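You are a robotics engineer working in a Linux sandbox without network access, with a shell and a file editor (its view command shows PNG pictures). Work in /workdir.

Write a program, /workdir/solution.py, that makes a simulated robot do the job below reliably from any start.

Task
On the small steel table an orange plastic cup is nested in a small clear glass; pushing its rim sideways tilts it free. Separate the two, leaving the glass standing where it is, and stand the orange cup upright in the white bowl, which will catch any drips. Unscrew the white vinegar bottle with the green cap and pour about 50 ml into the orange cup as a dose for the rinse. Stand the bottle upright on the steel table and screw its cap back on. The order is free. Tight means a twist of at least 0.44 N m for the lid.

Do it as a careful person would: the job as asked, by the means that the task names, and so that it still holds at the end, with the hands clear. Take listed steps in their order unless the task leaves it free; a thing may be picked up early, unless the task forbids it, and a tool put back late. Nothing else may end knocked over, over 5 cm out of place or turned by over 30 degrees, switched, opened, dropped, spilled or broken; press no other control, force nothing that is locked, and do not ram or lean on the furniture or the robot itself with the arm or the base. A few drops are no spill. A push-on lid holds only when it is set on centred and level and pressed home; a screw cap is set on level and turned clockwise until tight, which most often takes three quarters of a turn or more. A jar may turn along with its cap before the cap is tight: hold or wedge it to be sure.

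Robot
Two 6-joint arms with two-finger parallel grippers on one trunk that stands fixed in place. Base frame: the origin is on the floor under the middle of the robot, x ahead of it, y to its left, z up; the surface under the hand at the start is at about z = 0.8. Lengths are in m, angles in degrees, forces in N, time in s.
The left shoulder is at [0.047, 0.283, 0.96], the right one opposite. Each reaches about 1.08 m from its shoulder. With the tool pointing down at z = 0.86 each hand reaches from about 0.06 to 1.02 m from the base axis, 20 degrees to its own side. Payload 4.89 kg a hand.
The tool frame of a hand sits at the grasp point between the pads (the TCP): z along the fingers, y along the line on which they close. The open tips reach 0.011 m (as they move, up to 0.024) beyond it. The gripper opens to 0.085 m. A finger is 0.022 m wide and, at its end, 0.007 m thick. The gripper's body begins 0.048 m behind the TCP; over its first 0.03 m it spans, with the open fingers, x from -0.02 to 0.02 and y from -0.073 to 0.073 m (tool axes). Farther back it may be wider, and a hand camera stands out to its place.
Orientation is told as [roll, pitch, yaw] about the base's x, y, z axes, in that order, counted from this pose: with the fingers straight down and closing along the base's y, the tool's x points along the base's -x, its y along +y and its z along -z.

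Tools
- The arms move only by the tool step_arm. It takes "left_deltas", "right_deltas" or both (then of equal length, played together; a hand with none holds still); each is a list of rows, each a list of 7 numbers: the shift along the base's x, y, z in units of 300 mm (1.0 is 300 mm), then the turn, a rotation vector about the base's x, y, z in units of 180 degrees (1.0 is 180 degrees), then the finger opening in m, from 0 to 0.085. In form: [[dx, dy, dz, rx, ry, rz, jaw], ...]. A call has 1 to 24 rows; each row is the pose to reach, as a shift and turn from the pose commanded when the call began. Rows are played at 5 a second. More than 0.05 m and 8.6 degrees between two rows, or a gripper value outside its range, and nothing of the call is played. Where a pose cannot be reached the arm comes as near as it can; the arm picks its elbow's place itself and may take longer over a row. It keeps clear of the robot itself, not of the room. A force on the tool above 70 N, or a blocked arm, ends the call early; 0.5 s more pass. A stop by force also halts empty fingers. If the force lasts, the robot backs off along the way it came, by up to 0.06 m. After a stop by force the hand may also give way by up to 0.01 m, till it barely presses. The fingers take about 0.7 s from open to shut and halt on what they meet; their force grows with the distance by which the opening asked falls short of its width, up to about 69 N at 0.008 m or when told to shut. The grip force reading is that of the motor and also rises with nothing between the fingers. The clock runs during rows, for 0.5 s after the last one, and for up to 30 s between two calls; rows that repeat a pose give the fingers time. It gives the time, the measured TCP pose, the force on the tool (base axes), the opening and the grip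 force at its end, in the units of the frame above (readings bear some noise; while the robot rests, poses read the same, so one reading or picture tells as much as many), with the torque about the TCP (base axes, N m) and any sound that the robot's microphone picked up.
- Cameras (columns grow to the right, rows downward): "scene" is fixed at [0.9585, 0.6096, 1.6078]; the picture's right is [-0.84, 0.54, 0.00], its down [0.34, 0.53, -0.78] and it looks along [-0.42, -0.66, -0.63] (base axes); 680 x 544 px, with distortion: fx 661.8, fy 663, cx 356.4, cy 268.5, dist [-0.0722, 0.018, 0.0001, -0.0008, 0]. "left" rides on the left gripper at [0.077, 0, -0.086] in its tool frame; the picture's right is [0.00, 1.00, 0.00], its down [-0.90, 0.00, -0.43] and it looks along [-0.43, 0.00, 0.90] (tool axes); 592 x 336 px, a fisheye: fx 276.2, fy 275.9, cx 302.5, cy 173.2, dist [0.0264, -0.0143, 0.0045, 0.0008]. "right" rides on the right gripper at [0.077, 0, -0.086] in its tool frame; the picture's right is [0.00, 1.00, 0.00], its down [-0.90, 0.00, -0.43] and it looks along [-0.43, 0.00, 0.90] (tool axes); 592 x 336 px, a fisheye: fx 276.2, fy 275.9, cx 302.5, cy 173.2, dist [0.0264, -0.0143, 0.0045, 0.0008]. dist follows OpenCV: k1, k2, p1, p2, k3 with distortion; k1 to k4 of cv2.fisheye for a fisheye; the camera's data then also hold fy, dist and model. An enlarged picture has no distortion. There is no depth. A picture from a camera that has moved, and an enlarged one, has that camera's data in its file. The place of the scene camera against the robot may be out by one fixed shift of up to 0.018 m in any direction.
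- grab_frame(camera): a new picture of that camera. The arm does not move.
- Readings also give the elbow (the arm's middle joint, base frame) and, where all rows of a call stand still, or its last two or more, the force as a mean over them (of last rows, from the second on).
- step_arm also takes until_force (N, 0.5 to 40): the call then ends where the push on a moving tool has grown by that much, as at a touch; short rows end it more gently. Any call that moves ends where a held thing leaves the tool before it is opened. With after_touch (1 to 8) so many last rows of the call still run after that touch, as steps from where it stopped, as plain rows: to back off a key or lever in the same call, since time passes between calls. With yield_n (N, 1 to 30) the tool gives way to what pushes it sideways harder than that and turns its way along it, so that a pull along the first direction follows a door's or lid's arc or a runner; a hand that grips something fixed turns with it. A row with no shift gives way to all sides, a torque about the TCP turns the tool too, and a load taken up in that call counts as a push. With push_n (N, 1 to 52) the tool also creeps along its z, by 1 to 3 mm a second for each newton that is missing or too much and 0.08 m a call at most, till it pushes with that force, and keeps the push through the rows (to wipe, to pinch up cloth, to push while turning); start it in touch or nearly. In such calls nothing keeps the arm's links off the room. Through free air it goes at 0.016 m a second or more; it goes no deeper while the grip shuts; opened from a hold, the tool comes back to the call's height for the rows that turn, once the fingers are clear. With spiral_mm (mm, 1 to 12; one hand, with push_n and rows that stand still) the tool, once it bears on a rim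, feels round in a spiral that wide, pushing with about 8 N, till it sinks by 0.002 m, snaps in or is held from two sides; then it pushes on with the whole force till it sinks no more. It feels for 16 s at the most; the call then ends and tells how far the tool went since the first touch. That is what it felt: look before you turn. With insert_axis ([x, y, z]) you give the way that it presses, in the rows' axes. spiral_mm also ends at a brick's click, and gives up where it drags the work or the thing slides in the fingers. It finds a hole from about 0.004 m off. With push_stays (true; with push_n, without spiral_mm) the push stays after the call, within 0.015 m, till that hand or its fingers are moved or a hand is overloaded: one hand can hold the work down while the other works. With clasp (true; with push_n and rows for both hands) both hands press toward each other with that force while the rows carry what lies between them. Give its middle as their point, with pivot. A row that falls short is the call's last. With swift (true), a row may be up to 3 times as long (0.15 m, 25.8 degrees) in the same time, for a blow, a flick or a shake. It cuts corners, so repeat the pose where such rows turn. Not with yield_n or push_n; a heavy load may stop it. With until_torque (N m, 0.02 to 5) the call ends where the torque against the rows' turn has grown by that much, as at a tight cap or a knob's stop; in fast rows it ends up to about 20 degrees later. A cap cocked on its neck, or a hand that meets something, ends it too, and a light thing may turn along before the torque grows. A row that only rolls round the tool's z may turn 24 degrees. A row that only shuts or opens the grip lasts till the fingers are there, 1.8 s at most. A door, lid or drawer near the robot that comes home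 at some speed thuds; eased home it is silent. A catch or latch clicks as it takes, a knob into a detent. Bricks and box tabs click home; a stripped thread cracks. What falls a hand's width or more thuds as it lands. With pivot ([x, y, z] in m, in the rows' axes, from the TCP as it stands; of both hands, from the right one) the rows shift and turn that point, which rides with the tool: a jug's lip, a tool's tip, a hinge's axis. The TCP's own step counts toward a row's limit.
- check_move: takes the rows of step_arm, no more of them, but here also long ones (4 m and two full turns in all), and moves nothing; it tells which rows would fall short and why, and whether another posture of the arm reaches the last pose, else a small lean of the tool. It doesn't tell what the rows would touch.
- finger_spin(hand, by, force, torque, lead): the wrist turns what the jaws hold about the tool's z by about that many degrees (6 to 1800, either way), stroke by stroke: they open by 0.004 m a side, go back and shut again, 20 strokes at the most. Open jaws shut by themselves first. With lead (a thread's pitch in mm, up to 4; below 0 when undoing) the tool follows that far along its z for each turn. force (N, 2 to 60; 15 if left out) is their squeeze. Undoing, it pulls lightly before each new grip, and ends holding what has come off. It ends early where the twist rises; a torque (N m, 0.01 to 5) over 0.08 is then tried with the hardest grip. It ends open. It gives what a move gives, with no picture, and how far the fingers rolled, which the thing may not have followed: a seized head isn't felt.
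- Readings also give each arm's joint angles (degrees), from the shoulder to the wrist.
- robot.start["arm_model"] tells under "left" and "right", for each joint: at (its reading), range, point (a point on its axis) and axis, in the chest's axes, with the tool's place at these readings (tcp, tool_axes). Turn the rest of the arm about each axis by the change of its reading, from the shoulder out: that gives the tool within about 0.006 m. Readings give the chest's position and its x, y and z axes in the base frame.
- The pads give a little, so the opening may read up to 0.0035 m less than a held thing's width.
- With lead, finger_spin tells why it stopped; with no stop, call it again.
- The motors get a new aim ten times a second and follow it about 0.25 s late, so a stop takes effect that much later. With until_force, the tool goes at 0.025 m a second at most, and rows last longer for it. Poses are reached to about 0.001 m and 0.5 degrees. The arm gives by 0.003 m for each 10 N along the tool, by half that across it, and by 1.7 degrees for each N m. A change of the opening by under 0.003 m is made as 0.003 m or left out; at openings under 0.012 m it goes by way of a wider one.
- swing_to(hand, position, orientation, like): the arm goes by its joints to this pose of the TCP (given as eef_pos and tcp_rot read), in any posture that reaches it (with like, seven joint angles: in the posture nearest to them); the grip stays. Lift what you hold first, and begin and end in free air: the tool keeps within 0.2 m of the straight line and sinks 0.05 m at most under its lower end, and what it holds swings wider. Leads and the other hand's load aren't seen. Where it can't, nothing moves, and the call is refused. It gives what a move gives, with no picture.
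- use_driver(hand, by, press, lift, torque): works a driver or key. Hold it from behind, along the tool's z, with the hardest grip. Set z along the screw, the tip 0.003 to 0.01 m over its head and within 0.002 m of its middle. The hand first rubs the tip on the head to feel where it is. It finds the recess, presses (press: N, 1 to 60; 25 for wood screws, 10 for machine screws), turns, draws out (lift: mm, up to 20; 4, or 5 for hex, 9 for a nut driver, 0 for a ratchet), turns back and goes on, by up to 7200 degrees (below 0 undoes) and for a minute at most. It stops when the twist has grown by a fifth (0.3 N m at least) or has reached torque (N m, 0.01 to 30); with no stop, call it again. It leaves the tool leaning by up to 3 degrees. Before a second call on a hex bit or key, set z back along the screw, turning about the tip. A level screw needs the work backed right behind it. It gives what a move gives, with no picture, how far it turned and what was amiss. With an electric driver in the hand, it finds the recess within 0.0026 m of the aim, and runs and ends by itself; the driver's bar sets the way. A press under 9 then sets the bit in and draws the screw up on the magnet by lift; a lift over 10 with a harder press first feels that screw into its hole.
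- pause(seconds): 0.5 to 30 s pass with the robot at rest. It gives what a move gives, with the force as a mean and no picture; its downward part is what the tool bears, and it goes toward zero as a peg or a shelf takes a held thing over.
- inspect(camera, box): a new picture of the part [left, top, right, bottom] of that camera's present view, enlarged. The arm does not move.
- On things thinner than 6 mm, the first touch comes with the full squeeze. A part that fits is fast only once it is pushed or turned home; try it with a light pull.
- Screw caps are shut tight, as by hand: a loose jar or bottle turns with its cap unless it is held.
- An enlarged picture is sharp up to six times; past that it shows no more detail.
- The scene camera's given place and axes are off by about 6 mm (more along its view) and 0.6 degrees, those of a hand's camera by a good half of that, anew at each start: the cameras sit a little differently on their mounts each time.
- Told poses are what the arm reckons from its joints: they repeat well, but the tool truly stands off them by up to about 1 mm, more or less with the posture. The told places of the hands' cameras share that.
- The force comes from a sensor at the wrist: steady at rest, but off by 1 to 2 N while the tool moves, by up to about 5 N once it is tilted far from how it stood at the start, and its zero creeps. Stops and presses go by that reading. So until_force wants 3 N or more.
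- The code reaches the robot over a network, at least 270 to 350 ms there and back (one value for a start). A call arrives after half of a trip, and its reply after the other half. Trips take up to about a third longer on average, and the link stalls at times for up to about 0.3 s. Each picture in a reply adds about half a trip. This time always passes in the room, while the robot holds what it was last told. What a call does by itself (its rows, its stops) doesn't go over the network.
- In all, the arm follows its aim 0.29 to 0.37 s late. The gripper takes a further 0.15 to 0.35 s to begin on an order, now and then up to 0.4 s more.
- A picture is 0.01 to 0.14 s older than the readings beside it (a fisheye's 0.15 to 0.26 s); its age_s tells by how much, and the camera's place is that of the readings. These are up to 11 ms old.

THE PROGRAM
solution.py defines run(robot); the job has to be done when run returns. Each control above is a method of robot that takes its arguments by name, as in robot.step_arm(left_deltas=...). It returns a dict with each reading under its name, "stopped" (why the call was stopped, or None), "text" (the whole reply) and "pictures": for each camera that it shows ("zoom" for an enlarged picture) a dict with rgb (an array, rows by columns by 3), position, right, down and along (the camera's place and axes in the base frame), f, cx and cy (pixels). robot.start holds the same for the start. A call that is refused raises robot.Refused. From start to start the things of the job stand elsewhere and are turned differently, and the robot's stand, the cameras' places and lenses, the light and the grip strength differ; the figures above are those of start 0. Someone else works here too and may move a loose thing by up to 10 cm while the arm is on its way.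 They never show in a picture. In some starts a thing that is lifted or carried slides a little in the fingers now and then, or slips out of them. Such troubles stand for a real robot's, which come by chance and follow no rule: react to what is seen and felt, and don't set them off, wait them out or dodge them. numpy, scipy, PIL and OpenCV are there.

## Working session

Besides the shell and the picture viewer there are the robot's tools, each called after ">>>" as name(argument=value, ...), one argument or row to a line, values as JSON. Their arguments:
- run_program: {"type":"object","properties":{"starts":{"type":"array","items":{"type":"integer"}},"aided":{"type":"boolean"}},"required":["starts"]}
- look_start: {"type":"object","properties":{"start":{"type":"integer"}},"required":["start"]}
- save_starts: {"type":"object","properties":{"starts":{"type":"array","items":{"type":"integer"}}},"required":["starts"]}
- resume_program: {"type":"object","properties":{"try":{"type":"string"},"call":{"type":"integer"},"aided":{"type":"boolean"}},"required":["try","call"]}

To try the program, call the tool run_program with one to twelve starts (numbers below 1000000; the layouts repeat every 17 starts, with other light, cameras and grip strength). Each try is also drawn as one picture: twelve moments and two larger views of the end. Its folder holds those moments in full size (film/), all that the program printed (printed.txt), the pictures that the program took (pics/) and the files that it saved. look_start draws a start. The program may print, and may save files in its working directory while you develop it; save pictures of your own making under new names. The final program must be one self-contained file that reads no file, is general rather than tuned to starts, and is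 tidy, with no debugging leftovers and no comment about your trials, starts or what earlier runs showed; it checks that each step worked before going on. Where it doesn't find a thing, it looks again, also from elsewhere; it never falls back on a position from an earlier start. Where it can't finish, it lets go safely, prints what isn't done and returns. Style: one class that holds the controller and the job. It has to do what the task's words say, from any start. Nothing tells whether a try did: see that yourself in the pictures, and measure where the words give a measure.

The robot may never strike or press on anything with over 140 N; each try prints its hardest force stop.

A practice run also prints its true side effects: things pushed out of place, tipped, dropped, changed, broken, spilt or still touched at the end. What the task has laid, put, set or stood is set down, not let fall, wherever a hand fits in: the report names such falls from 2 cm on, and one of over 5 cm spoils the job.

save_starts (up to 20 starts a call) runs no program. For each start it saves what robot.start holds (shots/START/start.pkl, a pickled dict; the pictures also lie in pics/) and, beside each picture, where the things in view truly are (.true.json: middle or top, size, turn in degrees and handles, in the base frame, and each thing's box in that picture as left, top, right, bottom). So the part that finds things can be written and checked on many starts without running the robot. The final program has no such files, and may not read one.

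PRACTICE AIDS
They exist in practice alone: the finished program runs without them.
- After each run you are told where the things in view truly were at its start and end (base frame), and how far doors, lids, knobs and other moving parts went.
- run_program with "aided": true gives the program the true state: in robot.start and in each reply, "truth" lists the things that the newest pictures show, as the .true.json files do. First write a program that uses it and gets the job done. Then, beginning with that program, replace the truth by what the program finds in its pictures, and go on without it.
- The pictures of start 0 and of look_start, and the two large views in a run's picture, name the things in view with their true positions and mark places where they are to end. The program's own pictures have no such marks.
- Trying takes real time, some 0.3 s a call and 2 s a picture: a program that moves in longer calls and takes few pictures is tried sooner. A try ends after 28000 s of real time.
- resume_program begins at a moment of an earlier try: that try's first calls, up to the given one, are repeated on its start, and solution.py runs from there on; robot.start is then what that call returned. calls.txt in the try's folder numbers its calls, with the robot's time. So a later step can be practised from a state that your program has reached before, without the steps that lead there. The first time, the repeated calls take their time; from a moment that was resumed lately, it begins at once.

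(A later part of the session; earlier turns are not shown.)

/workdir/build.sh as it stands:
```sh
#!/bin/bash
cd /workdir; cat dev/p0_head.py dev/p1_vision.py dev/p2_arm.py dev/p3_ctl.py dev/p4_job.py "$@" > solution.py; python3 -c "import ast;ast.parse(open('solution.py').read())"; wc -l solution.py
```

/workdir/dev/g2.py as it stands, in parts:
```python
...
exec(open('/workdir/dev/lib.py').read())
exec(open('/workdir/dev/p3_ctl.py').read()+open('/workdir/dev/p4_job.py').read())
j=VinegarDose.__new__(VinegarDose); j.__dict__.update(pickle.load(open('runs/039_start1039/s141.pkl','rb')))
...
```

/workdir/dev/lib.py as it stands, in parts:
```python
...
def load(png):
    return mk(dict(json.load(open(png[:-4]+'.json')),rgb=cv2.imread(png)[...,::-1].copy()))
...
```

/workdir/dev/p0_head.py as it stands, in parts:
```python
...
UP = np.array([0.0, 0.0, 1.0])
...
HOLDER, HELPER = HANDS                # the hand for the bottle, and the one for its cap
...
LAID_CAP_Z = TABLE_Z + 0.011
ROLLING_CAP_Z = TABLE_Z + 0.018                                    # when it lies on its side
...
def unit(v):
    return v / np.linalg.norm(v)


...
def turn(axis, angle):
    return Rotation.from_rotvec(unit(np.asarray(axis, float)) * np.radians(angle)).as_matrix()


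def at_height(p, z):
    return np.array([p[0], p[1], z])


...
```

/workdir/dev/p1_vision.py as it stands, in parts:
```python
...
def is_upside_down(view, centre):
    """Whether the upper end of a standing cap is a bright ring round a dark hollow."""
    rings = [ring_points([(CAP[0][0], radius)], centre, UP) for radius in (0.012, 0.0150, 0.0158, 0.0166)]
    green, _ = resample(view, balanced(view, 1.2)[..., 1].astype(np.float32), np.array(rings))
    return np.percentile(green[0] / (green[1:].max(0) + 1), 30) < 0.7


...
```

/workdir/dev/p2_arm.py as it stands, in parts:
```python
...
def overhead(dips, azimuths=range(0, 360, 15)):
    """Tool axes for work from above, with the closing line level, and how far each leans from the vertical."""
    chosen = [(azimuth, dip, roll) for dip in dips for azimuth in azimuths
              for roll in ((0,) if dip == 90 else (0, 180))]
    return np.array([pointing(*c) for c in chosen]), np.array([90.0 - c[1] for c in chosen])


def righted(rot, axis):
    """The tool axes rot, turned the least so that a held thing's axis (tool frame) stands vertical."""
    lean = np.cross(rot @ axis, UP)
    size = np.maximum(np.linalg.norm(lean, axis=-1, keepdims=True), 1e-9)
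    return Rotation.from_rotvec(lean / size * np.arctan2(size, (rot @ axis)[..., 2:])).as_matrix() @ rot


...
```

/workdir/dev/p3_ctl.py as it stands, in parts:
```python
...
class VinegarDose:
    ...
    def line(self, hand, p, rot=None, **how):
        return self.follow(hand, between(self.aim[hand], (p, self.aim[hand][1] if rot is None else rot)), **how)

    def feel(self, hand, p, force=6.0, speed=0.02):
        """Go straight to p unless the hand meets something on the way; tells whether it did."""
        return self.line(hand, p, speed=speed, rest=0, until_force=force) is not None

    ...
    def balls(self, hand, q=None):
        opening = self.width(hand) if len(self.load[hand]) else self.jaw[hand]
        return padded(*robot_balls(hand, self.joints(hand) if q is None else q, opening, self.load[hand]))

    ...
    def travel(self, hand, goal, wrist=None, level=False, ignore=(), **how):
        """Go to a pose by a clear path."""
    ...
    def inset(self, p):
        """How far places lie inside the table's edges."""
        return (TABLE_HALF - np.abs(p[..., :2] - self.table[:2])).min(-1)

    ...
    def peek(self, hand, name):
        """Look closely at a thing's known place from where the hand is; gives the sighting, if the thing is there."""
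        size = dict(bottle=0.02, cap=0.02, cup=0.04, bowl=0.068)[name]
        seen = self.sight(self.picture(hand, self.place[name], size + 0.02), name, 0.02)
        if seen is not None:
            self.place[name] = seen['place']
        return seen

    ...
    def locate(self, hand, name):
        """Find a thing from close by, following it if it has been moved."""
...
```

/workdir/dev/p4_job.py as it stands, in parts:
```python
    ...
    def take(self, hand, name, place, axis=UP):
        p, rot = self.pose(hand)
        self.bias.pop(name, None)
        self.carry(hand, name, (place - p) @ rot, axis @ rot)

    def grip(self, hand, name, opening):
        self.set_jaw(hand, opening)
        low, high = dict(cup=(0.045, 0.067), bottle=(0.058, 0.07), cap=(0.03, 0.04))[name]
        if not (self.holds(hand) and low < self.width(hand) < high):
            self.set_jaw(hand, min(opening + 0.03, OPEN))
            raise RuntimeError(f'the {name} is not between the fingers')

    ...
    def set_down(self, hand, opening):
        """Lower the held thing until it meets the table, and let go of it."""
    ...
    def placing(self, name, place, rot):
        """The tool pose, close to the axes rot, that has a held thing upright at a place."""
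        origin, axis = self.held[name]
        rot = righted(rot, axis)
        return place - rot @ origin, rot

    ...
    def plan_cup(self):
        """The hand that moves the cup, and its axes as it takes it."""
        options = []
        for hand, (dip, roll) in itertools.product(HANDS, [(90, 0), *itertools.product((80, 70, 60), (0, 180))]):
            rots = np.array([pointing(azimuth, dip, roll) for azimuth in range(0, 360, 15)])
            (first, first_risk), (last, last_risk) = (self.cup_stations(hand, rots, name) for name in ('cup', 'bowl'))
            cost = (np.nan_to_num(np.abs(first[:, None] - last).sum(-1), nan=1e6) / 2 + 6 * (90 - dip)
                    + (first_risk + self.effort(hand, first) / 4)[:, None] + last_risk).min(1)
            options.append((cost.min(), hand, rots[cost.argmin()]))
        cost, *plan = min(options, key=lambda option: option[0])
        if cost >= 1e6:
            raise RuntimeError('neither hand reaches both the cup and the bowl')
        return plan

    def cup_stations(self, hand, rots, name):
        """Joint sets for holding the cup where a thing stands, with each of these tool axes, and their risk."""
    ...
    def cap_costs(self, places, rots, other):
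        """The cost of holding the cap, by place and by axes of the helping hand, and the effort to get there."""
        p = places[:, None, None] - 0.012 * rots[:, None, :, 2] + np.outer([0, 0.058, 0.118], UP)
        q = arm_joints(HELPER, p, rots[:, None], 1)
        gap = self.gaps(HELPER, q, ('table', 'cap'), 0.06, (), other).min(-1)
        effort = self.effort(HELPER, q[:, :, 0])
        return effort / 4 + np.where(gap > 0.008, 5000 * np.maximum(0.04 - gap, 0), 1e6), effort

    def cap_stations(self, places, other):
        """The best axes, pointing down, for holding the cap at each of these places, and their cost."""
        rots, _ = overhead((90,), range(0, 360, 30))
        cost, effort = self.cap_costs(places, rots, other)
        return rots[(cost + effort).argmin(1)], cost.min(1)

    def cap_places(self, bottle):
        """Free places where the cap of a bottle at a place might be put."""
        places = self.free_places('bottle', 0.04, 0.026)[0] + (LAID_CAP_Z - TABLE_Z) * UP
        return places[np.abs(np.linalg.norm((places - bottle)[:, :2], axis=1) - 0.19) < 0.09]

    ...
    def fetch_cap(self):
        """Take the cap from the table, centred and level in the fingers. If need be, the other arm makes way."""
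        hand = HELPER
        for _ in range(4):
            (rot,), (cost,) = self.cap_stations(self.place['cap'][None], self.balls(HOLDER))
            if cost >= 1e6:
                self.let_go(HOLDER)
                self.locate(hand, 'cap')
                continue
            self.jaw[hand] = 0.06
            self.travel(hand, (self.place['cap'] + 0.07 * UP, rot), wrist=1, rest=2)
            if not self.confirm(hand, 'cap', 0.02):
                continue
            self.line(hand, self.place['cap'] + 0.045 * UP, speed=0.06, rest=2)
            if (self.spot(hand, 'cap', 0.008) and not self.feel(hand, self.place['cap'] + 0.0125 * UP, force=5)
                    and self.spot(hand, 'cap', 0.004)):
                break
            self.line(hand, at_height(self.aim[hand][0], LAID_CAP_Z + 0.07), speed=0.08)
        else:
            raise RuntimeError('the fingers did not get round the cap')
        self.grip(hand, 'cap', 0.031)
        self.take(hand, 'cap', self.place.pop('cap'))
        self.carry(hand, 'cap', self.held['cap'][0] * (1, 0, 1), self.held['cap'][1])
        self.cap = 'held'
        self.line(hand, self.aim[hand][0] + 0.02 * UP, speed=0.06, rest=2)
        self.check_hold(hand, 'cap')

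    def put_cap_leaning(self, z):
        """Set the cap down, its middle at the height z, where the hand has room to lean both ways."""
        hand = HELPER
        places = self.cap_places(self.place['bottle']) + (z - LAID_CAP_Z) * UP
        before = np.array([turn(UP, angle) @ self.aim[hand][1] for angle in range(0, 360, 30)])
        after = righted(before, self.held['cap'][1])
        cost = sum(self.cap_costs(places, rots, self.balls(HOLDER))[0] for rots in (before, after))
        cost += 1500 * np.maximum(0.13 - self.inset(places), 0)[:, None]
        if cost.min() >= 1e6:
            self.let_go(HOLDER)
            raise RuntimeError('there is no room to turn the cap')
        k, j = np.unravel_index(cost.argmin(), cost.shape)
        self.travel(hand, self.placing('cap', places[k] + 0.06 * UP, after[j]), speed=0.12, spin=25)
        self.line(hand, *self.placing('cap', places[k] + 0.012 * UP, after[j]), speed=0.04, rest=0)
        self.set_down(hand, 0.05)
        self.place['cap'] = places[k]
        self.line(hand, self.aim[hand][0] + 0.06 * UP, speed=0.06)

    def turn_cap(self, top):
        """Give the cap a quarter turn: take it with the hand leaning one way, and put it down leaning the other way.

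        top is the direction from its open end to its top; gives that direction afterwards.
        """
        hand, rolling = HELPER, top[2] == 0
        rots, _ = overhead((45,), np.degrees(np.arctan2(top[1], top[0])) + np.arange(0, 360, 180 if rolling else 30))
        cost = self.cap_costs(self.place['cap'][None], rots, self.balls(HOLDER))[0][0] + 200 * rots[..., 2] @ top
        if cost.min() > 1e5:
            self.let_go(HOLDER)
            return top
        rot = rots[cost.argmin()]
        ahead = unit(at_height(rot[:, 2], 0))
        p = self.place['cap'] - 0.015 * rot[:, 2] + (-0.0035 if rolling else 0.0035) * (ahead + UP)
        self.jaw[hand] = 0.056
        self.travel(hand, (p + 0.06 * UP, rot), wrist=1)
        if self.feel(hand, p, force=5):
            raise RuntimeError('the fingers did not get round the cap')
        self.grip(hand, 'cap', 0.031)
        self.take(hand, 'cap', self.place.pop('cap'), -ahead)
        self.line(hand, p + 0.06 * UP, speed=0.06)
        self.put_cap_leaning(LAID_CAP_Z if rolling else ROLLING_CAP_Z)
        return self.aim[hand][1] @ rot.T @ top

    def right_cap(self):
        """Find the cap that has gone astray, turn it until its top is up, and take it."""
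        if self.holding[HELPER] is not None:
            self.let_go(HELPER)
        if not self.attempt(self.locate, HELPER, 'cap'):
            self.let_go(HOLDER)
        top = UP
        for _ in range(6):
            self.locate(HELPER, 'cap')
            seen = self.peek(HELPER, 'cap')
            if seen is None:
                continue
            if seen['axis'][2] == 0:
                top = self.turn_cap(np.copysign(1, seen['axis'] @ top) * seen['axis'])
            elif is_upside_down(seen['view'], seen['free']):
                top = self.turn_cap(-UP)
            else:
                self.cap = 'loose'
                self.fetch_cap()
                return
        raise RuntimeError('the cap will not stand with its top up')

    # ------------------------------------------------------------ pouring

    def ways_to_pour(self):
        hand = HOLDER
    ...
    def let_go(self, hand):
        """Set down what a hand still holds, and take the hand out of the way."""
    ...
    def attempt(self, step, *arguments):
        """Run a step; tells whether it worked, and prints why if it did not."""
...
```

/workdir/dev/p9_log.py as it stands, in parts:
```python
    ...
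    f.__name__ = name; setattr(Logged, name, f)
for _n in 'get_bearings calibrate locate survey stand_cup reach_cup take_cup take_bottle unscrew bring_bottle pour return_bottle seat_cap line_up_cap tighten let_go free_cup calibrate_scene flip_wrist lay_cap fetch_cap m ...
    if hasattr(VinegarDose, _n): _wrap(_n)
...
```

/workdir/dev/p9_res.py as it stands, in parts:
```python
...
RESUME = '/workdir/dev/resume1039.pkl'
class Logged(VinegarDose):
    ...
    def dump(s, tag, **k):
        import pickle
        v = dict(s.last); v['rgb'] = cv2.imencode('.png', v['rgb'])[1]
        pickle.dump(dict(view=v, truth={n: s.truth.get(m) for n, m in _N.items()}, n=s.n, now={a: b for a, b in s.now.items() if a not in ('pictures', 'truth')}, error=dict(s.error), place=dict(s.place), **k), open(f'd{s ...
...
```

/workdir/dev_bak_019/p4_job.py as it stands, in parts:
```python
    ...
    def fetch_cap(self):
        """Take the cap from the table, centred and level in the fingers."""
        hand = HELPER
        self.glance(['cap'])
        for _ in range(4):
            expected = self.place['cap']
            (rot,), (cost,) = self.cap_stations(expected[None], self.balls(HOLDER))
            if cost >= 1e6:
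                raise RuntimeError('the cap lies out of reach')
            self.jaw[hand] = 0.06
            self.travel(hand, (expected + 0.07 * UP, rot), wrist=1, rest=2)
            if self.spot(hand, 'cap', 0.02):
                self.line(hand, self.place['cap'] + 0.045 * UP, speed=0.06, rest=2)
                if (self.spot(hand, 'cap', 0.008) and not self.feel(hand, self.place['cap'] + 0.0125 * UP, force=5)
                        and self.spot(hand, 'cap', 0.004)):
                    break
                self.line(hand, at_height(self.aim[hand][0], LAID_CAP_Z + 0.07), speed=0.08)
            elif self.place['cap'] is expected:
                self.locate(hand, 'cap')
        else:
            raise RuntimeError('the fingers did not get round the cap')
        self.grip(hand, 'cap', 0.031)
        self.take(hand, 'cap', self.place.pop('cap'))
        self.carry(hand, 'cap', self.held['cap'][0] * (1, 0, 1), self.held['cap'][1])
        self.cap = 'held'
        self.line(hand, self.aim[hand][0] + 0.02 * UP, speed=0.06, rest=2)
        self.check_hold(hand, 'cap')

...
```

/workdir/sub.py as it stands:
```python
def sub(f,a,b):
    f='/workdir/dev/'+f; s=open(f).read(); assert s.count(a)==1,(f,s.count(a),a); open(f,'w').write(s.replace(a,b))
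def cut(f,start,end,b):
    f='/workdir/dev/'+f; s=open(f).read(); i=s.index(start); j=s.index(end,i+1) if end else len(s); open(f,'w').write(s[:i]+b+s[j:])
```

View /workdir/runs/039_start1039/film.png

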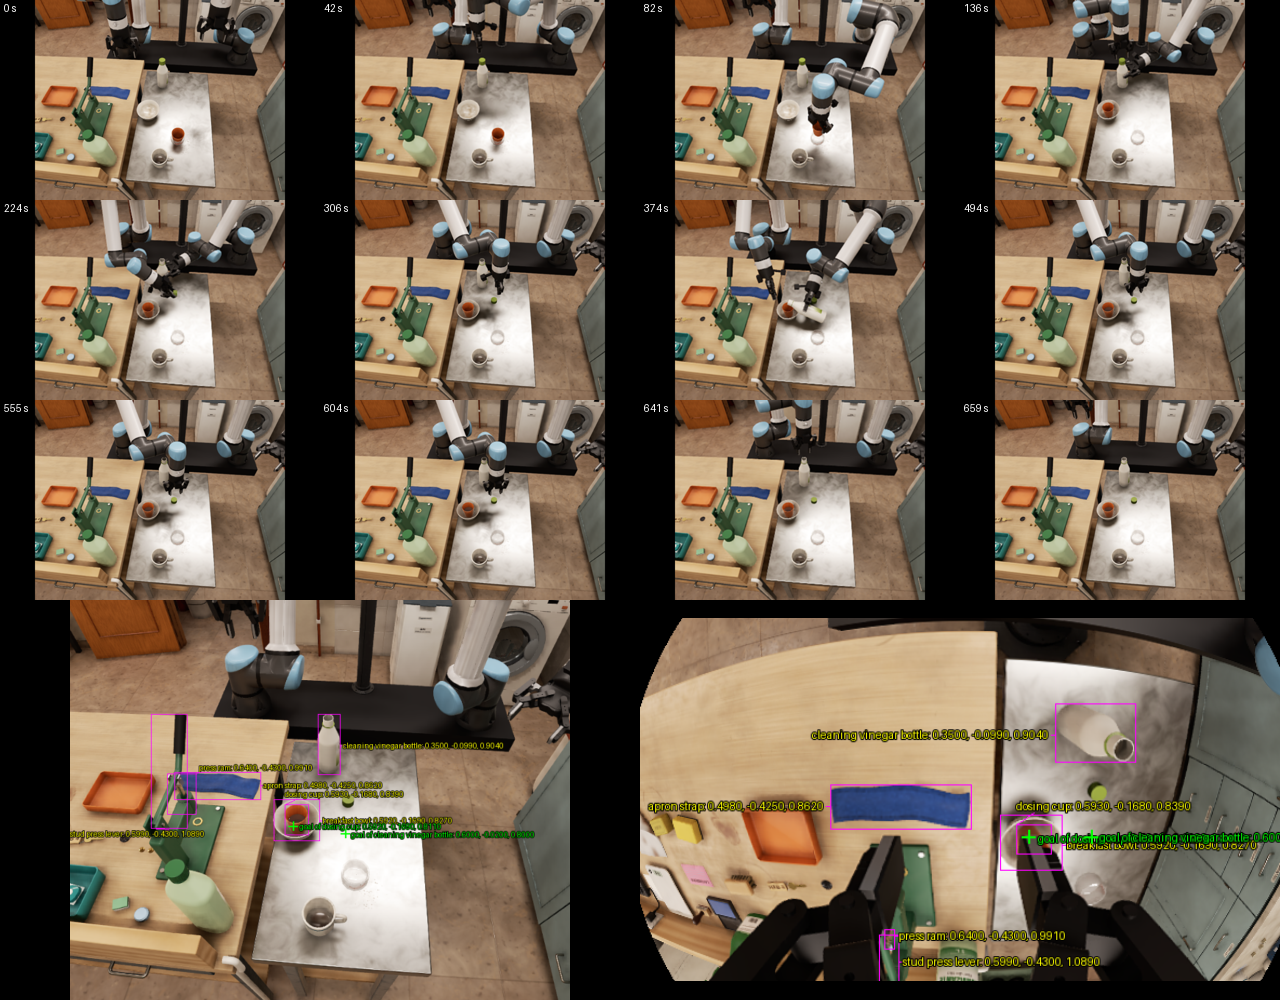

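```bash
cd /workdir; python3 - <<'E'
from sub import *
cut('p4_job.py','    def put_cap_leaning(self, z):','    def right_cap(self):','''    def put_cap_leaning(self, z):
        """Set the cap down, its middle at the height z, where the hand has room to lean both ways or not at all."""
        hand = HELPER
        places = self.cap_places(self.place['bottle']) + (z - LAID_CAP_Z) * UP
        before = np.array([turn(UP, angle) @ self.aim[hand][1] for angle in range(0, 360, 30)])
        after = righted(before, self.held['cap'][1])
        cost = sum(self.cap_costs(places, rots, self.balls(HOLDER))[0] for rots in (before, after))
        cost += (self.cap_stations(places, self.balls(HOLDER))[1]
                 + 1500 * np.maximum(0.13 - self.inset(places), 0))[:, None]
        if cost.min() >= 1e6:
            self.let_go(HOLDER)
            raise RuntimeError('there is no room to put the cap')
        k, j = np.unravel_index(cost.argmin(), cost.shape)
        self.travel(hand, self.placing('cap', places[k] + 0.06 * UP, after[j]), speed=0.12, spin=25)
        self.line(hand, *self.placing('cap', places[k] + 0.012 * UP, after[j]), speed=0.04, rest=0)
        self.set_down(hand, 0.05)
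        self.place['cap'] = places[k]
        self.line(hand, self.aim[hand][0] + 0.06 * UP, speed=0.06)

    def shift_cap(self, top):
        """Take the cap with a leaning hand and put it where there is room; gives where its top points afterwards.

        Unless its top points up already, the hand puts it down leaning the other way, which makes a quarter turn.
        """
        hand, rolling, upright = HELPER, top[2] == 0, top[2] > 0
        rots, _ = overhead((45,), np.degrees(np.arctan2(top[1], top[0])) + np.arange(0, 360, 180 if rolling else 30))
        cost = self.cap_costs(self.place['cap'][None], rots, self.balls(HOLDER))[0][0] + 200 * rots[..., 2] @ top
        if cost.min() > 1e5:
            self.let_go(HOLDER)
            return top
        rot = rots[cost.argmin()]
        ahead = unit(at_height(rot[:, 2], 0))
        p = self.place['cap'] - 0.015 * rot[:, 2] + (-0.0035 if rolling else 0.0035) * (ahead + UP)
        self.jaw[hand] = 0.056
        self.travel(hand, (p + 0.06 * UP, rot), wrist=1)
        if self.feel(hand, p, force=5):
            raise RuntimeError('the fingers did not get round the cap')
        self.grip(hand, 'cap', 0.031)
        self.take(hand, 'cap', self.place.pop('cap'), UP if upright else -ahead)
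        self.line(hand, p + 0.06 * UP, speed=0.06)
        self.put_cap_leaning(LAID_CAP_Z if rolling or upright else ROLLING_CAP_Z)
        return self.aim[hand][1] @ rot.T @ top

''')
cut('p4_job.py','    def right_cap(self):','    # ------------------------------------------------------------ pouring','''    def right_cap(self):
        """Find the cap that has gone astray, move it until its top is up and the hand has room over it, and take it."""
        if self.holding[HELPER] is not None:
            self.let_go(HELPER)
        if not self.attempt(self.locate, HELPER, 'cap'):
            self.let_go(HOLDER)
        top = UP
        for _ in range(6):
            self.locate(HELPER, 'cap')
            seen = self.peek(HELPER, 'cap')
            if seen is None:
                continue
            if seen['axis'][2] == 0:
                top = self.shift_cap(np.copysign(1, seen['axis'] @ top) * seen['axis'])
            elif is_upside_down(seen['view'], seen['free']):
                top = self.shift_cap(-UP)
            elif self.cap_stations(self.place['cap'][None], self.balls(HOLDER))[1][0] >= 1e6:
                top = self.shift_cap(UP)
            else:
                self.cap = 'loose'
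                self.fetch_cap()
                return
        raise RuntimeError('the cap will not stand with its top up')

''')
sub('p4_job.py','''        """Take the cap from the table, centred and level in the fingers. If need be, the other arm makes way."""
''','''        """Take the cap from the table, centred and level in the fingers."""
''')
sub('p4_job.py','''            if cost >= 1e6:
                self.let_go(HOLDER)
                self.locate(hand, 'cap')
                continue
''','''            if cost >= 1e6:
                self.cap = 'astray'
                raise RuntimeError('the hand has no room over the cap')
''')
sub('p9_log.py','right_cap turn_cap','right_cap shift_cap')
E
grep -n "turn_cap" dev/p*.py; cat dev/p9_shove.py
```

```text
dev/p9_res.py:84:for _n in 'get_bearings calibrate locate survey stand_cup reach_cup take_cup take_bottle unscrew bring_bottle pour return_bottle seat_cap line_up_cap tighten let_go free_cup calibrate_scene flip_wrist lay_cap fetch_cap move_bottle grip_anew lift_bottle right_cap turn_cap put_cap_leaning'.split():


# ---- dev logging
import time as _time, traceback as _tb
np.set_printoptions(precision=4, suppress=True, linewidth=220)
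_N = dict(bottle='cleaning vinegar bottle', cup='dosing cup', bowl='breakfast bowl', mug='breakfast cup', cap='lid', glass='small glass')
_T0=_time.time()
RESUME = None
class Logged(VinegarDose):
    def __init__(s, robot):
        s.truth = {}; s.n = 0; s.depth = 0; s.upd(robot.start); super().__init__(robot)
    def upd(s, r):
        for t in r.get('truth', []):
            if t['name'] == 'lid' and t['centre'][0] > 0.8 and abs(t['centre'][2] - 1.11) < 0.03: continue
            old = s.truth.get(t['name'])
            short = {v: k for k, v in _N.items()}.get(t['name'])
            if old is not None and short and 'centre' in t:
                busy = getattr(s, 'busy', {}).get(short, -1)
                if busy < old['n'] - 1 and (np.linalg.norm(np.subtract(old['centre'], t['centre'])) > 0.004 or abs(old['tilt'] - t['tilt']) > 5):
                    s.say('!! moved', short, old['centre'], t['centre'], 'tilt', t['tilt'], 'since call', old['n'])
            s.truth[t['name']] = t; t['n'] = s.n
    def say(s, *a): print(f"[{s.n} {getattr(s,'now',{}).get('time',0):.0f} r{_time.time()-_T0:.0f}]" + ' ' * s.depth, *a, flush=True)
    def call(s, control, **k):
        r = super().call(control, **k); s.n += 1
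        s.busy = dict(getattr(s, 'busy', {}), **{n: s.n for n in list(s.held) + (['cap'] if 'bottle' in s.held and s.cap == 'on' else [])}); s.upd(r)
        if r.get('stopped') or r.get('heard'): s.say('  stop:' if not r.get('heard') and 'left the tool' not in str(r.get('stopped')) else '!! stop:', str(r.get('stopped'))[:100], '| heard:', r.get('heard'))
        if control in ('finger_spin', 'check_move') or 'spiral_mm' in k: s.say('  ', control, {a: b for a, b in r.items() if not a.startswith(('left', 'right', 'chest')) and a not in ('text', 'truth', 'pictures', 'stopped')}, r[HELPER + '_eef_pos'], r[HELPER + '_width'], s.truth.get('lid', {}).get('centre'), '| rolled', r.get('fingers rolled'))
        return r
    def tr(s, name):
        t = s.truth.get(_N[name])
        return None if t is None or t['n'] < s.n - 1 else t
    def sight(s, view, name, within=None):
        f = super().sight(view, name, within)
        if s.n:
            t = s.truth.get(_N[name])
            s.say('  see', name, view['camera'], within, 'none' if f is None else f"{f['place']} sc {f['score']:.2f} dz {1000*(f['free'][2]-f['place'][2]):.1f}" + ('' if t is None else f" err {np.round((f['place']-t['centre'])[:2]*1000,1)}"))
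        return f
    def picture(s, *a, **k):
        s.last = super().picture(*a, **k); return s.last
    def dump(s, tag, **k):
        import pickle
        v = dict(s.last); v['rgb'] = cv2.imencode('.png', v['rgb'])[1]
        pickle.dump(dict(view=v, truth={n: s.truth.get(m) for n, m in _N.items()}, n=s.n, now={a: b for a, b in s.now.items() if a not in ('pictures', 'truth')}, error=dict(s.error), place=dict(s.place), **k), open(f'd{s.n:03d}_{tag}.pkl', 'wb'))
    def next_step(s):
        import pickle
        state = {k: v for k, v in s.__dict__.items() if k not in ('robot', 'now', 'last')}
        pickle.dump(state, open(f's{s.n:03d}.pkl', 'wb')); return super().next_step()
    def seen_in_hand(s, hand, name, mark):
        r = super().seen_in_hand(hand, name, mark); s.dump(name, pose=s.pose(hand), held=s.held[name], seen=r); return r
    def check_hold(s, hand, name):
        b = s.held[name][0]; super().check_hold(hand, name); r = s.held[name][0] - b; o, a = s.held[name]; p, R = s.pose(hand); t = s.tr(name)
        c = p + R @ (o + dict(cup=-0.035, bottle=0.104, cap=0)[name] * a)
        s.say('  hold', name, r if r is None else np.round(r * 1000, 1), f'w {s.width(hand):.4f}', np.round(o * 1000, 1), np.round(a, 3), f'tilt {np.degrees(np.arccos(min(1,(R@a)[2]))):.1f}',
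              '' if t is None else f"err {np.round((c-t['centre'])*1000,1)} true tilt {t['tilt']} true in tool {np.round((t['centre']-p)@R*1000,1)}")
        if t is not None:
            now = (t['centre'] - p) @ R; was = s.__dict__.setdefault('was', {}).get(name)
            if was is not None and was[0] == s.takes and np.linalg.norm(now - was[1]) > 0.0022: s.say('!! slid', name, np.round((now - was[1]) * 1000, 1), 'tilt', t['tilt'])
            s.was[name] = s.takes, now
        return r
    def take(s, *a, **k):
        s.takes = getattr(s, 'takes', 0) + 1; return super().take(*a, **k)
    def recover(s):
        s.say('!! recover'); super().recover(); s.picture('scene'); s.dump('recover')
        s.say('!! after', {k: (s.truth.get(m, {}).get('centre'), s.truth.get(m, {}).get('tilt'), s.truth.get(m, {}).get('n')) for k, m in _N.items() if k in ('cup', 'cap', 'bottle')})
    def fit_camera(s, camera, sightings, known=None):
        r = super().fit_camera(camera, sightings, known); s.say('  camera', camera, np.round(s.error[camera] * 1000, 1), f'miss {r*1000:.2f}'); return r
    def glass_stayed(s, lift):
        r = super().glass_stayed(lift); s.say('  glass stayed' if r else '!! glass came', lift); return r
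    def glance(s, *names):
        b = dict(s.place); super().glance(*names)
        for n in names:
            if n in b and b[n] is not s.place[n]: s.say('!! glance moved', n, b[n], s.place[n])
    def plan_cup(s):
        s.say('  table', s.table, s.truth.get('ware table', {}).get('top')); return super().plan_cup()
    def gauge(s):
        r = super().gauge(); s.dump('gauge', tilt=s.tilt, ml=s.poured); s.say(f"  t {s.now['time']:.1f} tilt {s.tilt:.1f} ml {s.poured:.1f} fz {s.now[HOLDER+'_contact_force'][2]} mean {s.now.get(HOLDER+'_mean force')} true tilt {s.truth.get(_N['bottle'], {}).get('tilt')}")
def _wrap(name):
    def f(s, *a, **k):
        s.say(name, *[x for x in a if isinstance(x, str)]); s.depth += 1
        try: return getattr(super(_L, s), name)(*a, **k)
        except Exception as e: s.say('!! raised', repr(e)[:160]); raise
        finally: s.depth -= 1
    f.__name__ = name; setattr(Logged, name, f)
for _n in 'get_bearings calibrate locate survey stand_cup reach_cup take_cup take_bottle unscrew bring_bottle pour return_bottle seat_cap line_up_cap tighten let_go free_cup calibrate_scene flip_wrist lay_cap fetch_cap move_bottle grip_anew lift_bottle'.split():
    if hasattr(VinegarDose, _n): _wrap(_n)
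_L = Logged
class Logged(_L):
    def shove(s, tag, name):
        done = s.__dict__.setdefault('shoved', [])
        if tag in done or name not in s.place: return
        done.append(tag)
        rng = np.random.default_rng(int(abs(s.robot.start['left_eef_pos'][0]) * 1e6) + len(done))
        r = dict(bottle=0.04, cup=0.07 if 'bowl' not in s.place else 0.04, bowl=0.07, cap=0.025)[name]
        for _ in range(200):
            new = s.place[name] + rng.uniform(0.06, 0.10) * heading(rng.uniform(0, 360))
            others = [post(p, dict(bowl=0.066, mug=0.06).get(k, 0.04), 1.0) for k, p in s.place.items() if k != name]
            if (np.abs(new - s.table)[:2] < TABLE_HALF - r).all() and all(distance_to(o, at_height(new, 0.81)) > r for o in others): break
        else: return
        s.say('!! shove', tag, name, np.round((new - s.place[name])[:2] * 1000))
        s.place[name] = new
        if name in s.glanced: s.glanced[name] = new
    def calibrate(s, hand):
        if not s.oriented: s.shove('cal', 'bottle')
        return super().calibrate(hand)
    def plan_cup(s):
        s.shove('cup', 'cup'); return super().plan_cup()
    def glance(s, *names):
        super().glance(*names)
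        import sys
        up = []; f = sys._getframe()
        while f: up.append(f.f_code.co_name); f = f.f_back
        if up[1] == 'hold_over_bowl': s.shove('bowl', 'bowl')
        if up[1] == 'take_bottle': s.shove('bottle', 'bottle')
    def bring_bottle(s):
        s.shove('pour', 'cup'); return super().bring_bottle()
    def fetch_cap(s):
        s.shove('cap', 'cap'); return super().fetch_cap()
def run(robot):
    if RESUME:
        import pickle
        job = Logged.__new__(Logged); job.__dict__.update(pickle.load(open(RESUME, 'rb'))); job.robot = robot; job.now = robot.start
    else: job = Logged(robot)
    try: job.work()
    except Exception as e: print('CRASH', repr(e), [(f.name, f.lineno) for f in _tb.extract_tb(e.__traceback__) if f.name != 'f'])
    print(' ' * 1900 + '|')
    print('END', job.to_do, f'poured {job.poured:.1f} t {job.now["time"]:.0f} calls {job.n} cpu {_time.process_time():.0f}')
```

```bash
cd /workdir
python3 - <<'E'
import pickle
s=pickle.load(open('runs/039_start1039/s141.pkl','rb'))
s['to_do']=s['to_do'][1:]; print(s['to_do'],s['cap'],s['holding'])
pickle.dump(s,open('dev/resume1039b.pkl','wb'))
E
sed "s#^RESUME = None#RESUME = '/workdir/dev/resume1039b.pkl'#" dev/p9_log.py > dev/p9_res.py; ./build.sh dev/p9_res.py; sed -n 1,3p runs/039_start1039/calls.txt; sed -n 139,143p runs/039_start1039/calls.txt
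```

```text
['stand the bottle up and screw its cap tight'] loose {'left': 'bottle', 'right': None}
2035 solution.py
1 4.3 s step_arm
2 7.2 s step_arm
3 7.5 s inspect
139 327.9 s inspect
140 329.9 s step_arm
141 331.9 s step_arm
142 335.0 s step_arm
143 335.3 s grab_frame
```

>>> resume_program(
  try="039_start1039",
  call=141,
  aided=true,
)

```text
start 1039: the program ran to its end; ended at 466 s after 52 calls; force stops 0; side effects: none; picture: runs/040_start1039/film.png
truly, at the start (base frame, m): dosing cup middle [0.74, 0.002, 0.843], turned 90.0 degrees; breakfast bowl middle [0.592, -0.169, 0.827], turned -157.0 degrees; cleaning vinegar bottle middle [0.362, -0.109, 0.904], turned -152.0 degrees; ware table top [0.6, -0.02, 0.8], turned 90.0 degrees; stud press lever middle [0.599, -0.43, 1.089], turned to -0.0 degrees (shut 0.0, open 19.0); lid middle [0.362, -0.109, 1.0], turned -152.0 degrees; press ram middle [0.64, -0.43, 0.991], slid to -0.0 (shut 0.0, open 0.042); apron strap middle [0.498, -0.425, 0.862], its own corners [[0.536, -0.559, 0.861], [0.544, -0.299, 0.861], [0.473, -0.293, 0.861], [0.464, -0.551, 0.862]], 100% lying open; lid middle [0.89, -0.32, 1.11], turned -100.0 degrees; softener bottle middle [0.89, -0.32, 0.989], turned -100.0 degrees
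truly, at the end (base frame, m): dosing cup middle [0.593, -0.168, 0.839], turned 76.0 degrees; breakfast bowl middle [0.592, -0.169, 0.827], turned -157.0 degrees; cleaning vinegar bottle middle [0.361, -0.111, 0.904], turned -156.0 degrees; ware table top [0.6, -0.02, 0.8], turned 90.0 degrees; lid middle [0.361, -0.111, 1.001], turned -120.0 degrees; stud press lever middle [0.599, -0.43, 1.089], turned to -0.0 degrees (shut 0.0, open 19.0); press ram middle [0.64, -0.43, 0.991], slid to -0.0 (shut 0.0, open 0.042); apron strap middle [0.498, -0.425, 0.862], its own corners [[0.536, -0.559, 0.861], [0.544, -0.299, 0.861], [0.473, -0.293, 0.861], [0.464, -0.551, 0.862]], 100% lying open
truly, parts that move: stud press lever turns from 0 (shut) to 19 (open) degrees: -0 at the start, -0 to -0 on the way, -0 at the end; press ram slides from 0 (shut) to 42 (open) mm: -0 at the start, -0 to -0 on the way, -0 at the end
ow 19 (right hand): the force on the tool changed by as much as was asked; the commanded | heard: None
[183 415 r594] tighten
[186 448 r676]    stop: the twist at the wrist rose to the torque asked for | heard: None
[186 448 r676]     finger_spin {'time': 448.1, 'fingers rolled': 260.0, 'strokes': 4} [0.3614, -0.1105, 1.0129] 0.0517 [0.362, -0.11, 1.001] | rolled 260.0
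[188 451 r685]    see bottle right 0.02 [ 0.3617 -0.1109  1.    ]  sc 1.00 dz -0.3 err [0.7 0.1]
[188 451 r685] let_go right
[189 454 r693] let_go left
The orange cup holds about 0 ml.
                                                                                                                                                                                                                                                                                                                                                                                                                                                                                                                                                                                                                                                                                                                                                                                                                                                                                                                                                                                                                                                                                                                                                                                                                                                                                                                                                                                                                                                                                                                                                                                                                                                                                                                                                                                                                                                                                                                                                                            |
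END [] poured 0.0 t 466 calls 193 cpu 12
```

```bash
cd /workdir; cut -c1-200 runs/040_start1039/printed.txt | head -70
```

```text
[141 332 r352] fetch_cap
[141 332 r352]  !! raised RuntimeError('the hand has no room over the cap')
fetch cap: the hand has no room over the cap
[141 332 r352] !! recover
[143 334 r358]   see cup scene None [ 0.593 -0.169  0.874]  sc 0.77 dz 0.0 err [ 0. -1.]
[144 334 r361] !! after {'bottle': ([0.361, -0.11, 0.904], 0, 144), 'cup': ([0.593, -0.168, 0.839], 0, 144), 'cap': ([0.491, -0.026, 0.811], 0, 144)}
[144 334 r361] right_cap
[144 334 r361]  locate right cap
[146 339 r374]     see cap right 0.02 [ 0.4902 -0.0264  0.811 ] [0. 0. 1.] sc 0.98 dz -2.4 err [-0.8 -0.4]
[146 339 r374]  locate right cap
[148 343 r385]     see cap right 0.02 [ 0.4904 -0.0264  0.811 ] [0. 0. 1.] sc 0.97 dz -2.5 err [-0.6 -0.4]
[149 343 r392]    see cap right 0.02 [ 0.4904 -0.0263  0.811 ] [0. 0. 1.] sc 0.98 dz -2.4 err [-0.6 -0.3]
[149 343 r392]  shift_cap
[153 359 r432]   put_cap_leaning
[156 368 r457]      stop: stopped in row 9 (right hand): the force on the tool changed by as much as was asked; the commanded  | heard: None
[158 372 r469]  locate right cap
[160 375 r481]     see cap right 0.02 [0.5422 0.027  0.811 ] [0. 0. 1.] sc 0.98 dz -2.3 err [-0.8 -0. ]
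[161 375 r490]    see cap right 0.02 [0.5421 0.0269 0.811 ] [0. 0. 1.] sc 0.98 dz -2.4 err [-0.9 -0.1]
[161 375 r490]  fetch_cap
[163 382 r500]     see cap right 0.02 [0.5422 0.0269 0.811 ] [0. 0. 1.] sc 0.98 dz -1.8 err [-0.8 -0.1]
[165 384 r507]     see cap right 0.02 [0.5421 0.0267 0.811 ] [0. 0. 1.] sc 0.85 dz -1.1 err [-0.9 -0.3]
[167 388 r515]     see cap right 0.02 [0.5424 0.0268 0.811 ] [0. 0. 1.] sc 0.64 dz -1.2 err [-0.6 -0.2]
[170 393 r528]     hold cap [0. 0. 0.] w 0.0353 [-0.3  0.  12.6] [ 0.003  0.    -1.   ] tilt 0.0 err [-0.2 -0.3 -0.3] true tilt 0 true in tool [-0.6  0.1 12.3]
[170 393 r528] seat_cap
[170 393 r528]  line_up_cap
[172 398 r544]     hold cap [-1.   0.   0.8] w 0.0353 [-1.3  0.  13.4] [ 0.003  0.    -1.   ] tilt 0.2 err [ 0.  -0.5 -1.1] true tilt 0 true in tool [-1.4  0.5 12.3]
[173 398 r547]     see bottle right 0.02 [ 0.3612 -0.1108  0.985 ]  sc 0.70 dz 0.2 err [ 0.2 -0.8]
[175 401 r556]     hold cap [ 0.7  0.  -0. ] w 0.0353 [-0.6  0.  13.3] [ 0.003  0.    -1.   ] tilt 0.2 err [-0.4  0.6 -0.3] true tilt 0 true in tool [-0.8 -0.7 13. ]
[176 401 r559]     see bottle right 0.02 [ 0.361  -0.1109  0.985 ]  sc 0.69 dz -0.2 err [ 0.  -0.9]
[178 404 r565]     hold cap [-0.5  0.  -0.1] w 0.0353 [-1.1  0.  13.2] [ 0.003  0.    -1.   ] tilt 0.2 err [ 0.   0.6 -0.3] true tilt 0 true in tool [-0.9 -0.5 12.9]
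[179 404 r568]     see bottle right 0.02 [ 0.3614 -0.1108  0.985 ]  sc 0.70 dz -0.0 err [ 0.4 -0.8]
[182 413 r590]    stop: stopped in row 19 (right hand): the force on the tool changed by as much as was asked; the commanded | heard: None
[183 415 r594] tighten
[186 448 r676]    stop: the twist at the wrist rose to the torque asked for | heard: None
[186 448 r676]     finger_spin {'time': 448.1, 'fingers rolled': 260.0, 'strokes': 4} [0.3614, -0.1105, 1.0129] 0.0517 [0.362, -0.11, 1.001] | rolled 260.0
[188 451 r685]    see bottle right 0.02 [ 0.3617 -0.1109  1.    ]  sc 1.00 dz -0.3 err [0.7 0.1]
[188 451 r685] let_go right
[189 454 r693] let_go left
The orange cup holds about 0 ml.
                                                                                                                                                                                                        
END [] poured 0.0 t 466 calls 193 cpu 12
```

```bash
cd /workdir
grep -l "left the tool" runs/*/printed.txt; grep -n "left the tool" -B6 -A8 runs/020_start106/printed.txt | cut -c1-220 | head -60; ls runs | wc -l
```

```text
runs/016_start0/printed.txt
runs/020_start100/printed.txt
runs/026_start201/printed.txt
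runs/030_start306/printed.txt
runs/038_start1039/printed.txt
149
```

```bash
cd /workdir; for r in 016_start0 020_start100 026_start201 030_start306; do echo == $r; grep -n "left the tool" -B3 -A6 runs/$r/printed.txt | cut -c1-200 | head -24; done; echo; grep -n "cup" runs/020_start106/printed.txt | cut -c1-200 | head -50
```

```text
== 016_start0
57-[70 157 r366]    hold bottle True w 0.0651 [-109.8    0.2    9.4] [ 0.996  0.002 -0.085] tilt 0.0 err [ 0.  -0.7  0. ] true tilt 0 true in tool [-6.2 -0.3  0.7]
58-[70 157 r366] pour
59-[70 157 r366]  bring_bottle
60:[72 165 r387]     stop: stopped in row 8 (right hand): the held thing left the tool; the commanded pose is now the measured one | heard: thud
61:[72 165 r387]   raised RuntimeError('the right arm was stopped: stopped in row 8 (right hand): the held thing left the tool; the commanded pose is now the measured one')
62:[72 165 r387]  raised RuntimeError('the right arm was stopped: stopped in row 8 (right hand): the held thing left the tool; the commanded pose is now the measured one')
63:CRASH RuntimeError('the right arm was stopped: stopped in row 8 (right hand): the held thing left the tool; the commanded pose is now the measured one') [('run', 1551), ('work', 1473), ('pour', 136
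64-..........
65-END ['pour the dose', 'stand the bottle up and screw its cap tight'] poured 0.0 t 165 calls 72 cpu 7
== 020_start100
65-[74 164 r416] lay_cap
66-[75 164 r420]    see cup scene None [ 0.583 -0.019  0.874] sc 0.77 dz 0.0 err [-1.  1.]
67-[77 171 r441]    hold cap True w 0.0352 [-1.5 -0.  13.3] [ 0.002  0.002 -1.   ] tilt 0.2 err [-1.3  0.3 -1.4] true tilt 0 true in tool [-0.1  0.3 11.9]
68:[78 174 r446]  !! stop: stopped in row 5 (right hand): the held thing left the tool; the commanded pose is now the measured  | heard: None
69:[78 174 r446]  !! raised RuntimeError('the right arm was stopped: stopped in row 5 (right hand): the held thing left the tool; the commanded pose is now the measured one')
70:lay cap: the right arm was stopped: stopped in row 5 (right hand): the held thing left the tool; the commanded pose is now the measured one
71-[78 174 r446] !! recover
72-[83 182 r470]   see cup scene None [ 0.583 -0.019  0.874] sc 0.81 dz 0.0 err [-1.  1.]
73-[83 182 r470]   see cap scene None [0.6493 0.1532 0.811 ] sc 0.88 dz -45.3 err [-1.7  0.2]
74-[84 182 r473] !! after {'bottle': ([0.483, 0.24, 0.904], 0, 84), 'cup': ([0.584, -0.02, 0.839], 0, 84), 'cap': ([0.651, 0.153, 0.811], 0, 84)}
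75-[84 182 r473] pour
76-[84 182 r473]  bring_bottle
== 026_start201
1-pour: the bottle has slid in the fingers
2:return bottle: the left arm was stopped: stopped in row 2 (left hand): the held thing left the tool; the commanded pose is now the measured one
3:return bottle: the left arm was stopped: stopped in row 4 (left hand): the held thing left the tool; the commanded pose is now the measured one
4-The orange cup holds about 53 ml.
== 030_start306
1:pour: the left arm was stopped: stopped in row 5 (left hand): the held thing left the tool; the commanded pose is now the measured one
2-The orange cup holds about 53 ml.

11:[11 20 r54]  locate right cup
12:[13 25 r66]     see cup right 0.02 [0.6556 0.0697 0.878 ] sc 0.73 dz 0.0 err [-0.4 -0.3]
16:[18 36 r98]     see cup scene 0.12 [0.6586 0.0757 0.878 ] sc 0.74 dz 0.0 err [2.6 5.7]
23:[18 36 r98] take_cup
24:[18 36 r98]  reach_cup
35:[31 61 r188]     see cup left 0.02 [0.6561 0.0706 0.878 ] sc 0.77 dz 0.0 err [0.  0.6]
36:[33 64 r197]     see cup left 0.02 [0.6565 0.0706 0.878 ] sc 0.60 dz 0.0 err [0.5 0.6]
37:[35 68 r214]     see cup left 0.02 [0.6565 0.0706 0.878 ] sc 0.61 dz 0.0 err [0.5 0.6]
38:[37 71 r228]    hold cup True w 0.0607 [ 0.2 -0.3 -2. ] [-0.005 -0.003 -1.   ] tilt 0.0 err [-0.5 -0.4  0. ] true tilt 0 true in tool [ 0.3  0.5 33. ]
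39:[37 71 r228]  free_cup left
41:[42 78 r264]    hold cup True w 0.0605 [ 1.5 -0.3 -3.2] [-0.005 -0.003 -1.   ] tilt 0.4 err [-1.8  0.5  1. ] true tilt 1 true in tool [ 0.1  0.7 32.8]
42:[42 78 r264] stand_cup
46:[46 84 r289]    hold cup True w 0.0605 [-0.1 -0.3 -1.7] [-0.005 -0.003 -1.   ] tilt 0.2 err [ 0.4  0.  -0.4] true tilt 0 true in tool [ 0.3 -0.5 32.9]
48:[49 91 r314]    hold cup True w 0.0605 [-0.3 -0.3 -1.6] [-0.005 -0.003 -1.   ] tilt 0.3 err [ 0.4 -0.4 -0.6] true tilt 0 true in tool [ 0.4 -0.3 32.8]
49:[52 96 r325]    see cup left 0.02 [ 0.4537 -0.0732  0.874 ] sc 0.70 dz 0.0 err [0.7 0.8]
52:[53 96 r330]    see cup scene None [ 0.453 -0.072  0.874] sc 0.81 dz 0.0 err [-0.  2.]
59:[65 124 r407]    see cup scene None [ 0.453 -0.072  0.874] sc 0.78 dz 0.0 err [-0.  2.]
71:[84 184 r566]    see cup scene None [ 0.453 -0.072  0.874] sc 0.81 dz 0.0 err [-0.  2.]
75:[86 192 r586]   see cup scene None [ 0.453 -0.072  0.874] sc 0.81 dz 0.0 err [-0.  2.]
76:[87 192 r590] !! after {'bottle': ([0.455, 0.121, 0.904], 0, 87), 'cup': ([0.453, -0.074, 0.839], 0, 87), 'cap': ([0.455, 0.121, 1.044], 0, 87)}
78:[88 192 r593]    see cup scene None [ 0.453 -0.072  0.874] sc 0.81 dz 0.0 err [-0.  2.]
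82:[90 199 r609]   see cup scene None [ 0.453 -0.072  0.874] sc 0.81 dz 0.0 err [-0.  2.]
83:[91 199 r612] !! after {'bottle': ([0.455, 0.121, 0.904], 0, 91), 'cup': ([0.453, -0.074, 0.839], 0, 91), 'cap': ([0.455, 0.121, 1.044], 0, 91)}
85:[92 199 r616]    see cup scene None [ 0.453 -0.072  0.874] sc 0.81 dz 0.0 err [-0.  2.]
91:[104 236 r724]     see cup scene None [ 0.453 -0.072  0.874] sc 0.81 dz 0.0 err [-0.  2.]
96:[110 248 r755]     see cup right 0.015 [ 0.4528 -0.0741  0.874 ] sc 0.66 dz 0.0 err [-0.2 -0.1]
131:[180 314 r1397]  !! raised RuntimeError('the cup has been moved')
132:pour: the cup has been moved
135:[187 333 r1505]   see cup scene None [ 0.455 -0.08   0.874] sc 0.40 dz 0.0 err [-0. -3.]
138:[188 333 r1509] !! after {'bottle': ([0.419, 0.018, 0.904], 0, 188), 'cup': ([0.455, -0.077, 0.842], 9, 188), 'cap': ([0.605, -0.008, 0.811], 0, 188)}
141:[189 333 r1512]    see cup scene None [ 0.455 -0.08   0.874] sc 0.41 dz 0.0 err [-0. -3.]
149:[204 372 r1616]     see cup scene None [ 0.453 -0.08   0.874] sc 0.77 dz 0.0 err [-2. -3.]
151:[207 379 r1678]   !! moved cup [0.455, -0.077, 0.842] [0.374, -0.413, 0.888] tilt 83 since call 206
154:[208 379 r1688]   !! moved cup [0.374, -0.413, 0.888] [0.348, -0.423, 0.888] tilt 84 since call 207
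156:[209 383 r1710]   !! moved cup [0.348, -0.423, 0.888] [0.334, -0.427, 0.887] tilt 85 since call 208
157:[210 383 r1717]     see cup right 0.015 none
158:[211 383 r1724]     see cup right None none
159:[213 388 r1746]     see cup scene None none
161:[217 395 r1789]     see cup right 0.015 none
162:[218 395 r1796]     see cup right None none
163:[220 400 r1819]     see cup scene None none
165:[224 407 r1851]     see cup right 0.015 none
166:[225 407 r1856]     see cup right None none
167:[227 411 r1874]     see cup scene None none
169:[231 418 r1905]     see cup right 0.015 none
170:[232 418 r1910]     see cup right None none
171:[233 423 r1925]   !! raised RuntimeError('the cup is not where it is looked for')
172:[233 423 r1925]  !! raised RuntimeError('the cup is not where it is looked for')
173:pour: the cup is not where it is looked for
175:[235 425 r1937]   see cup scene None none
```

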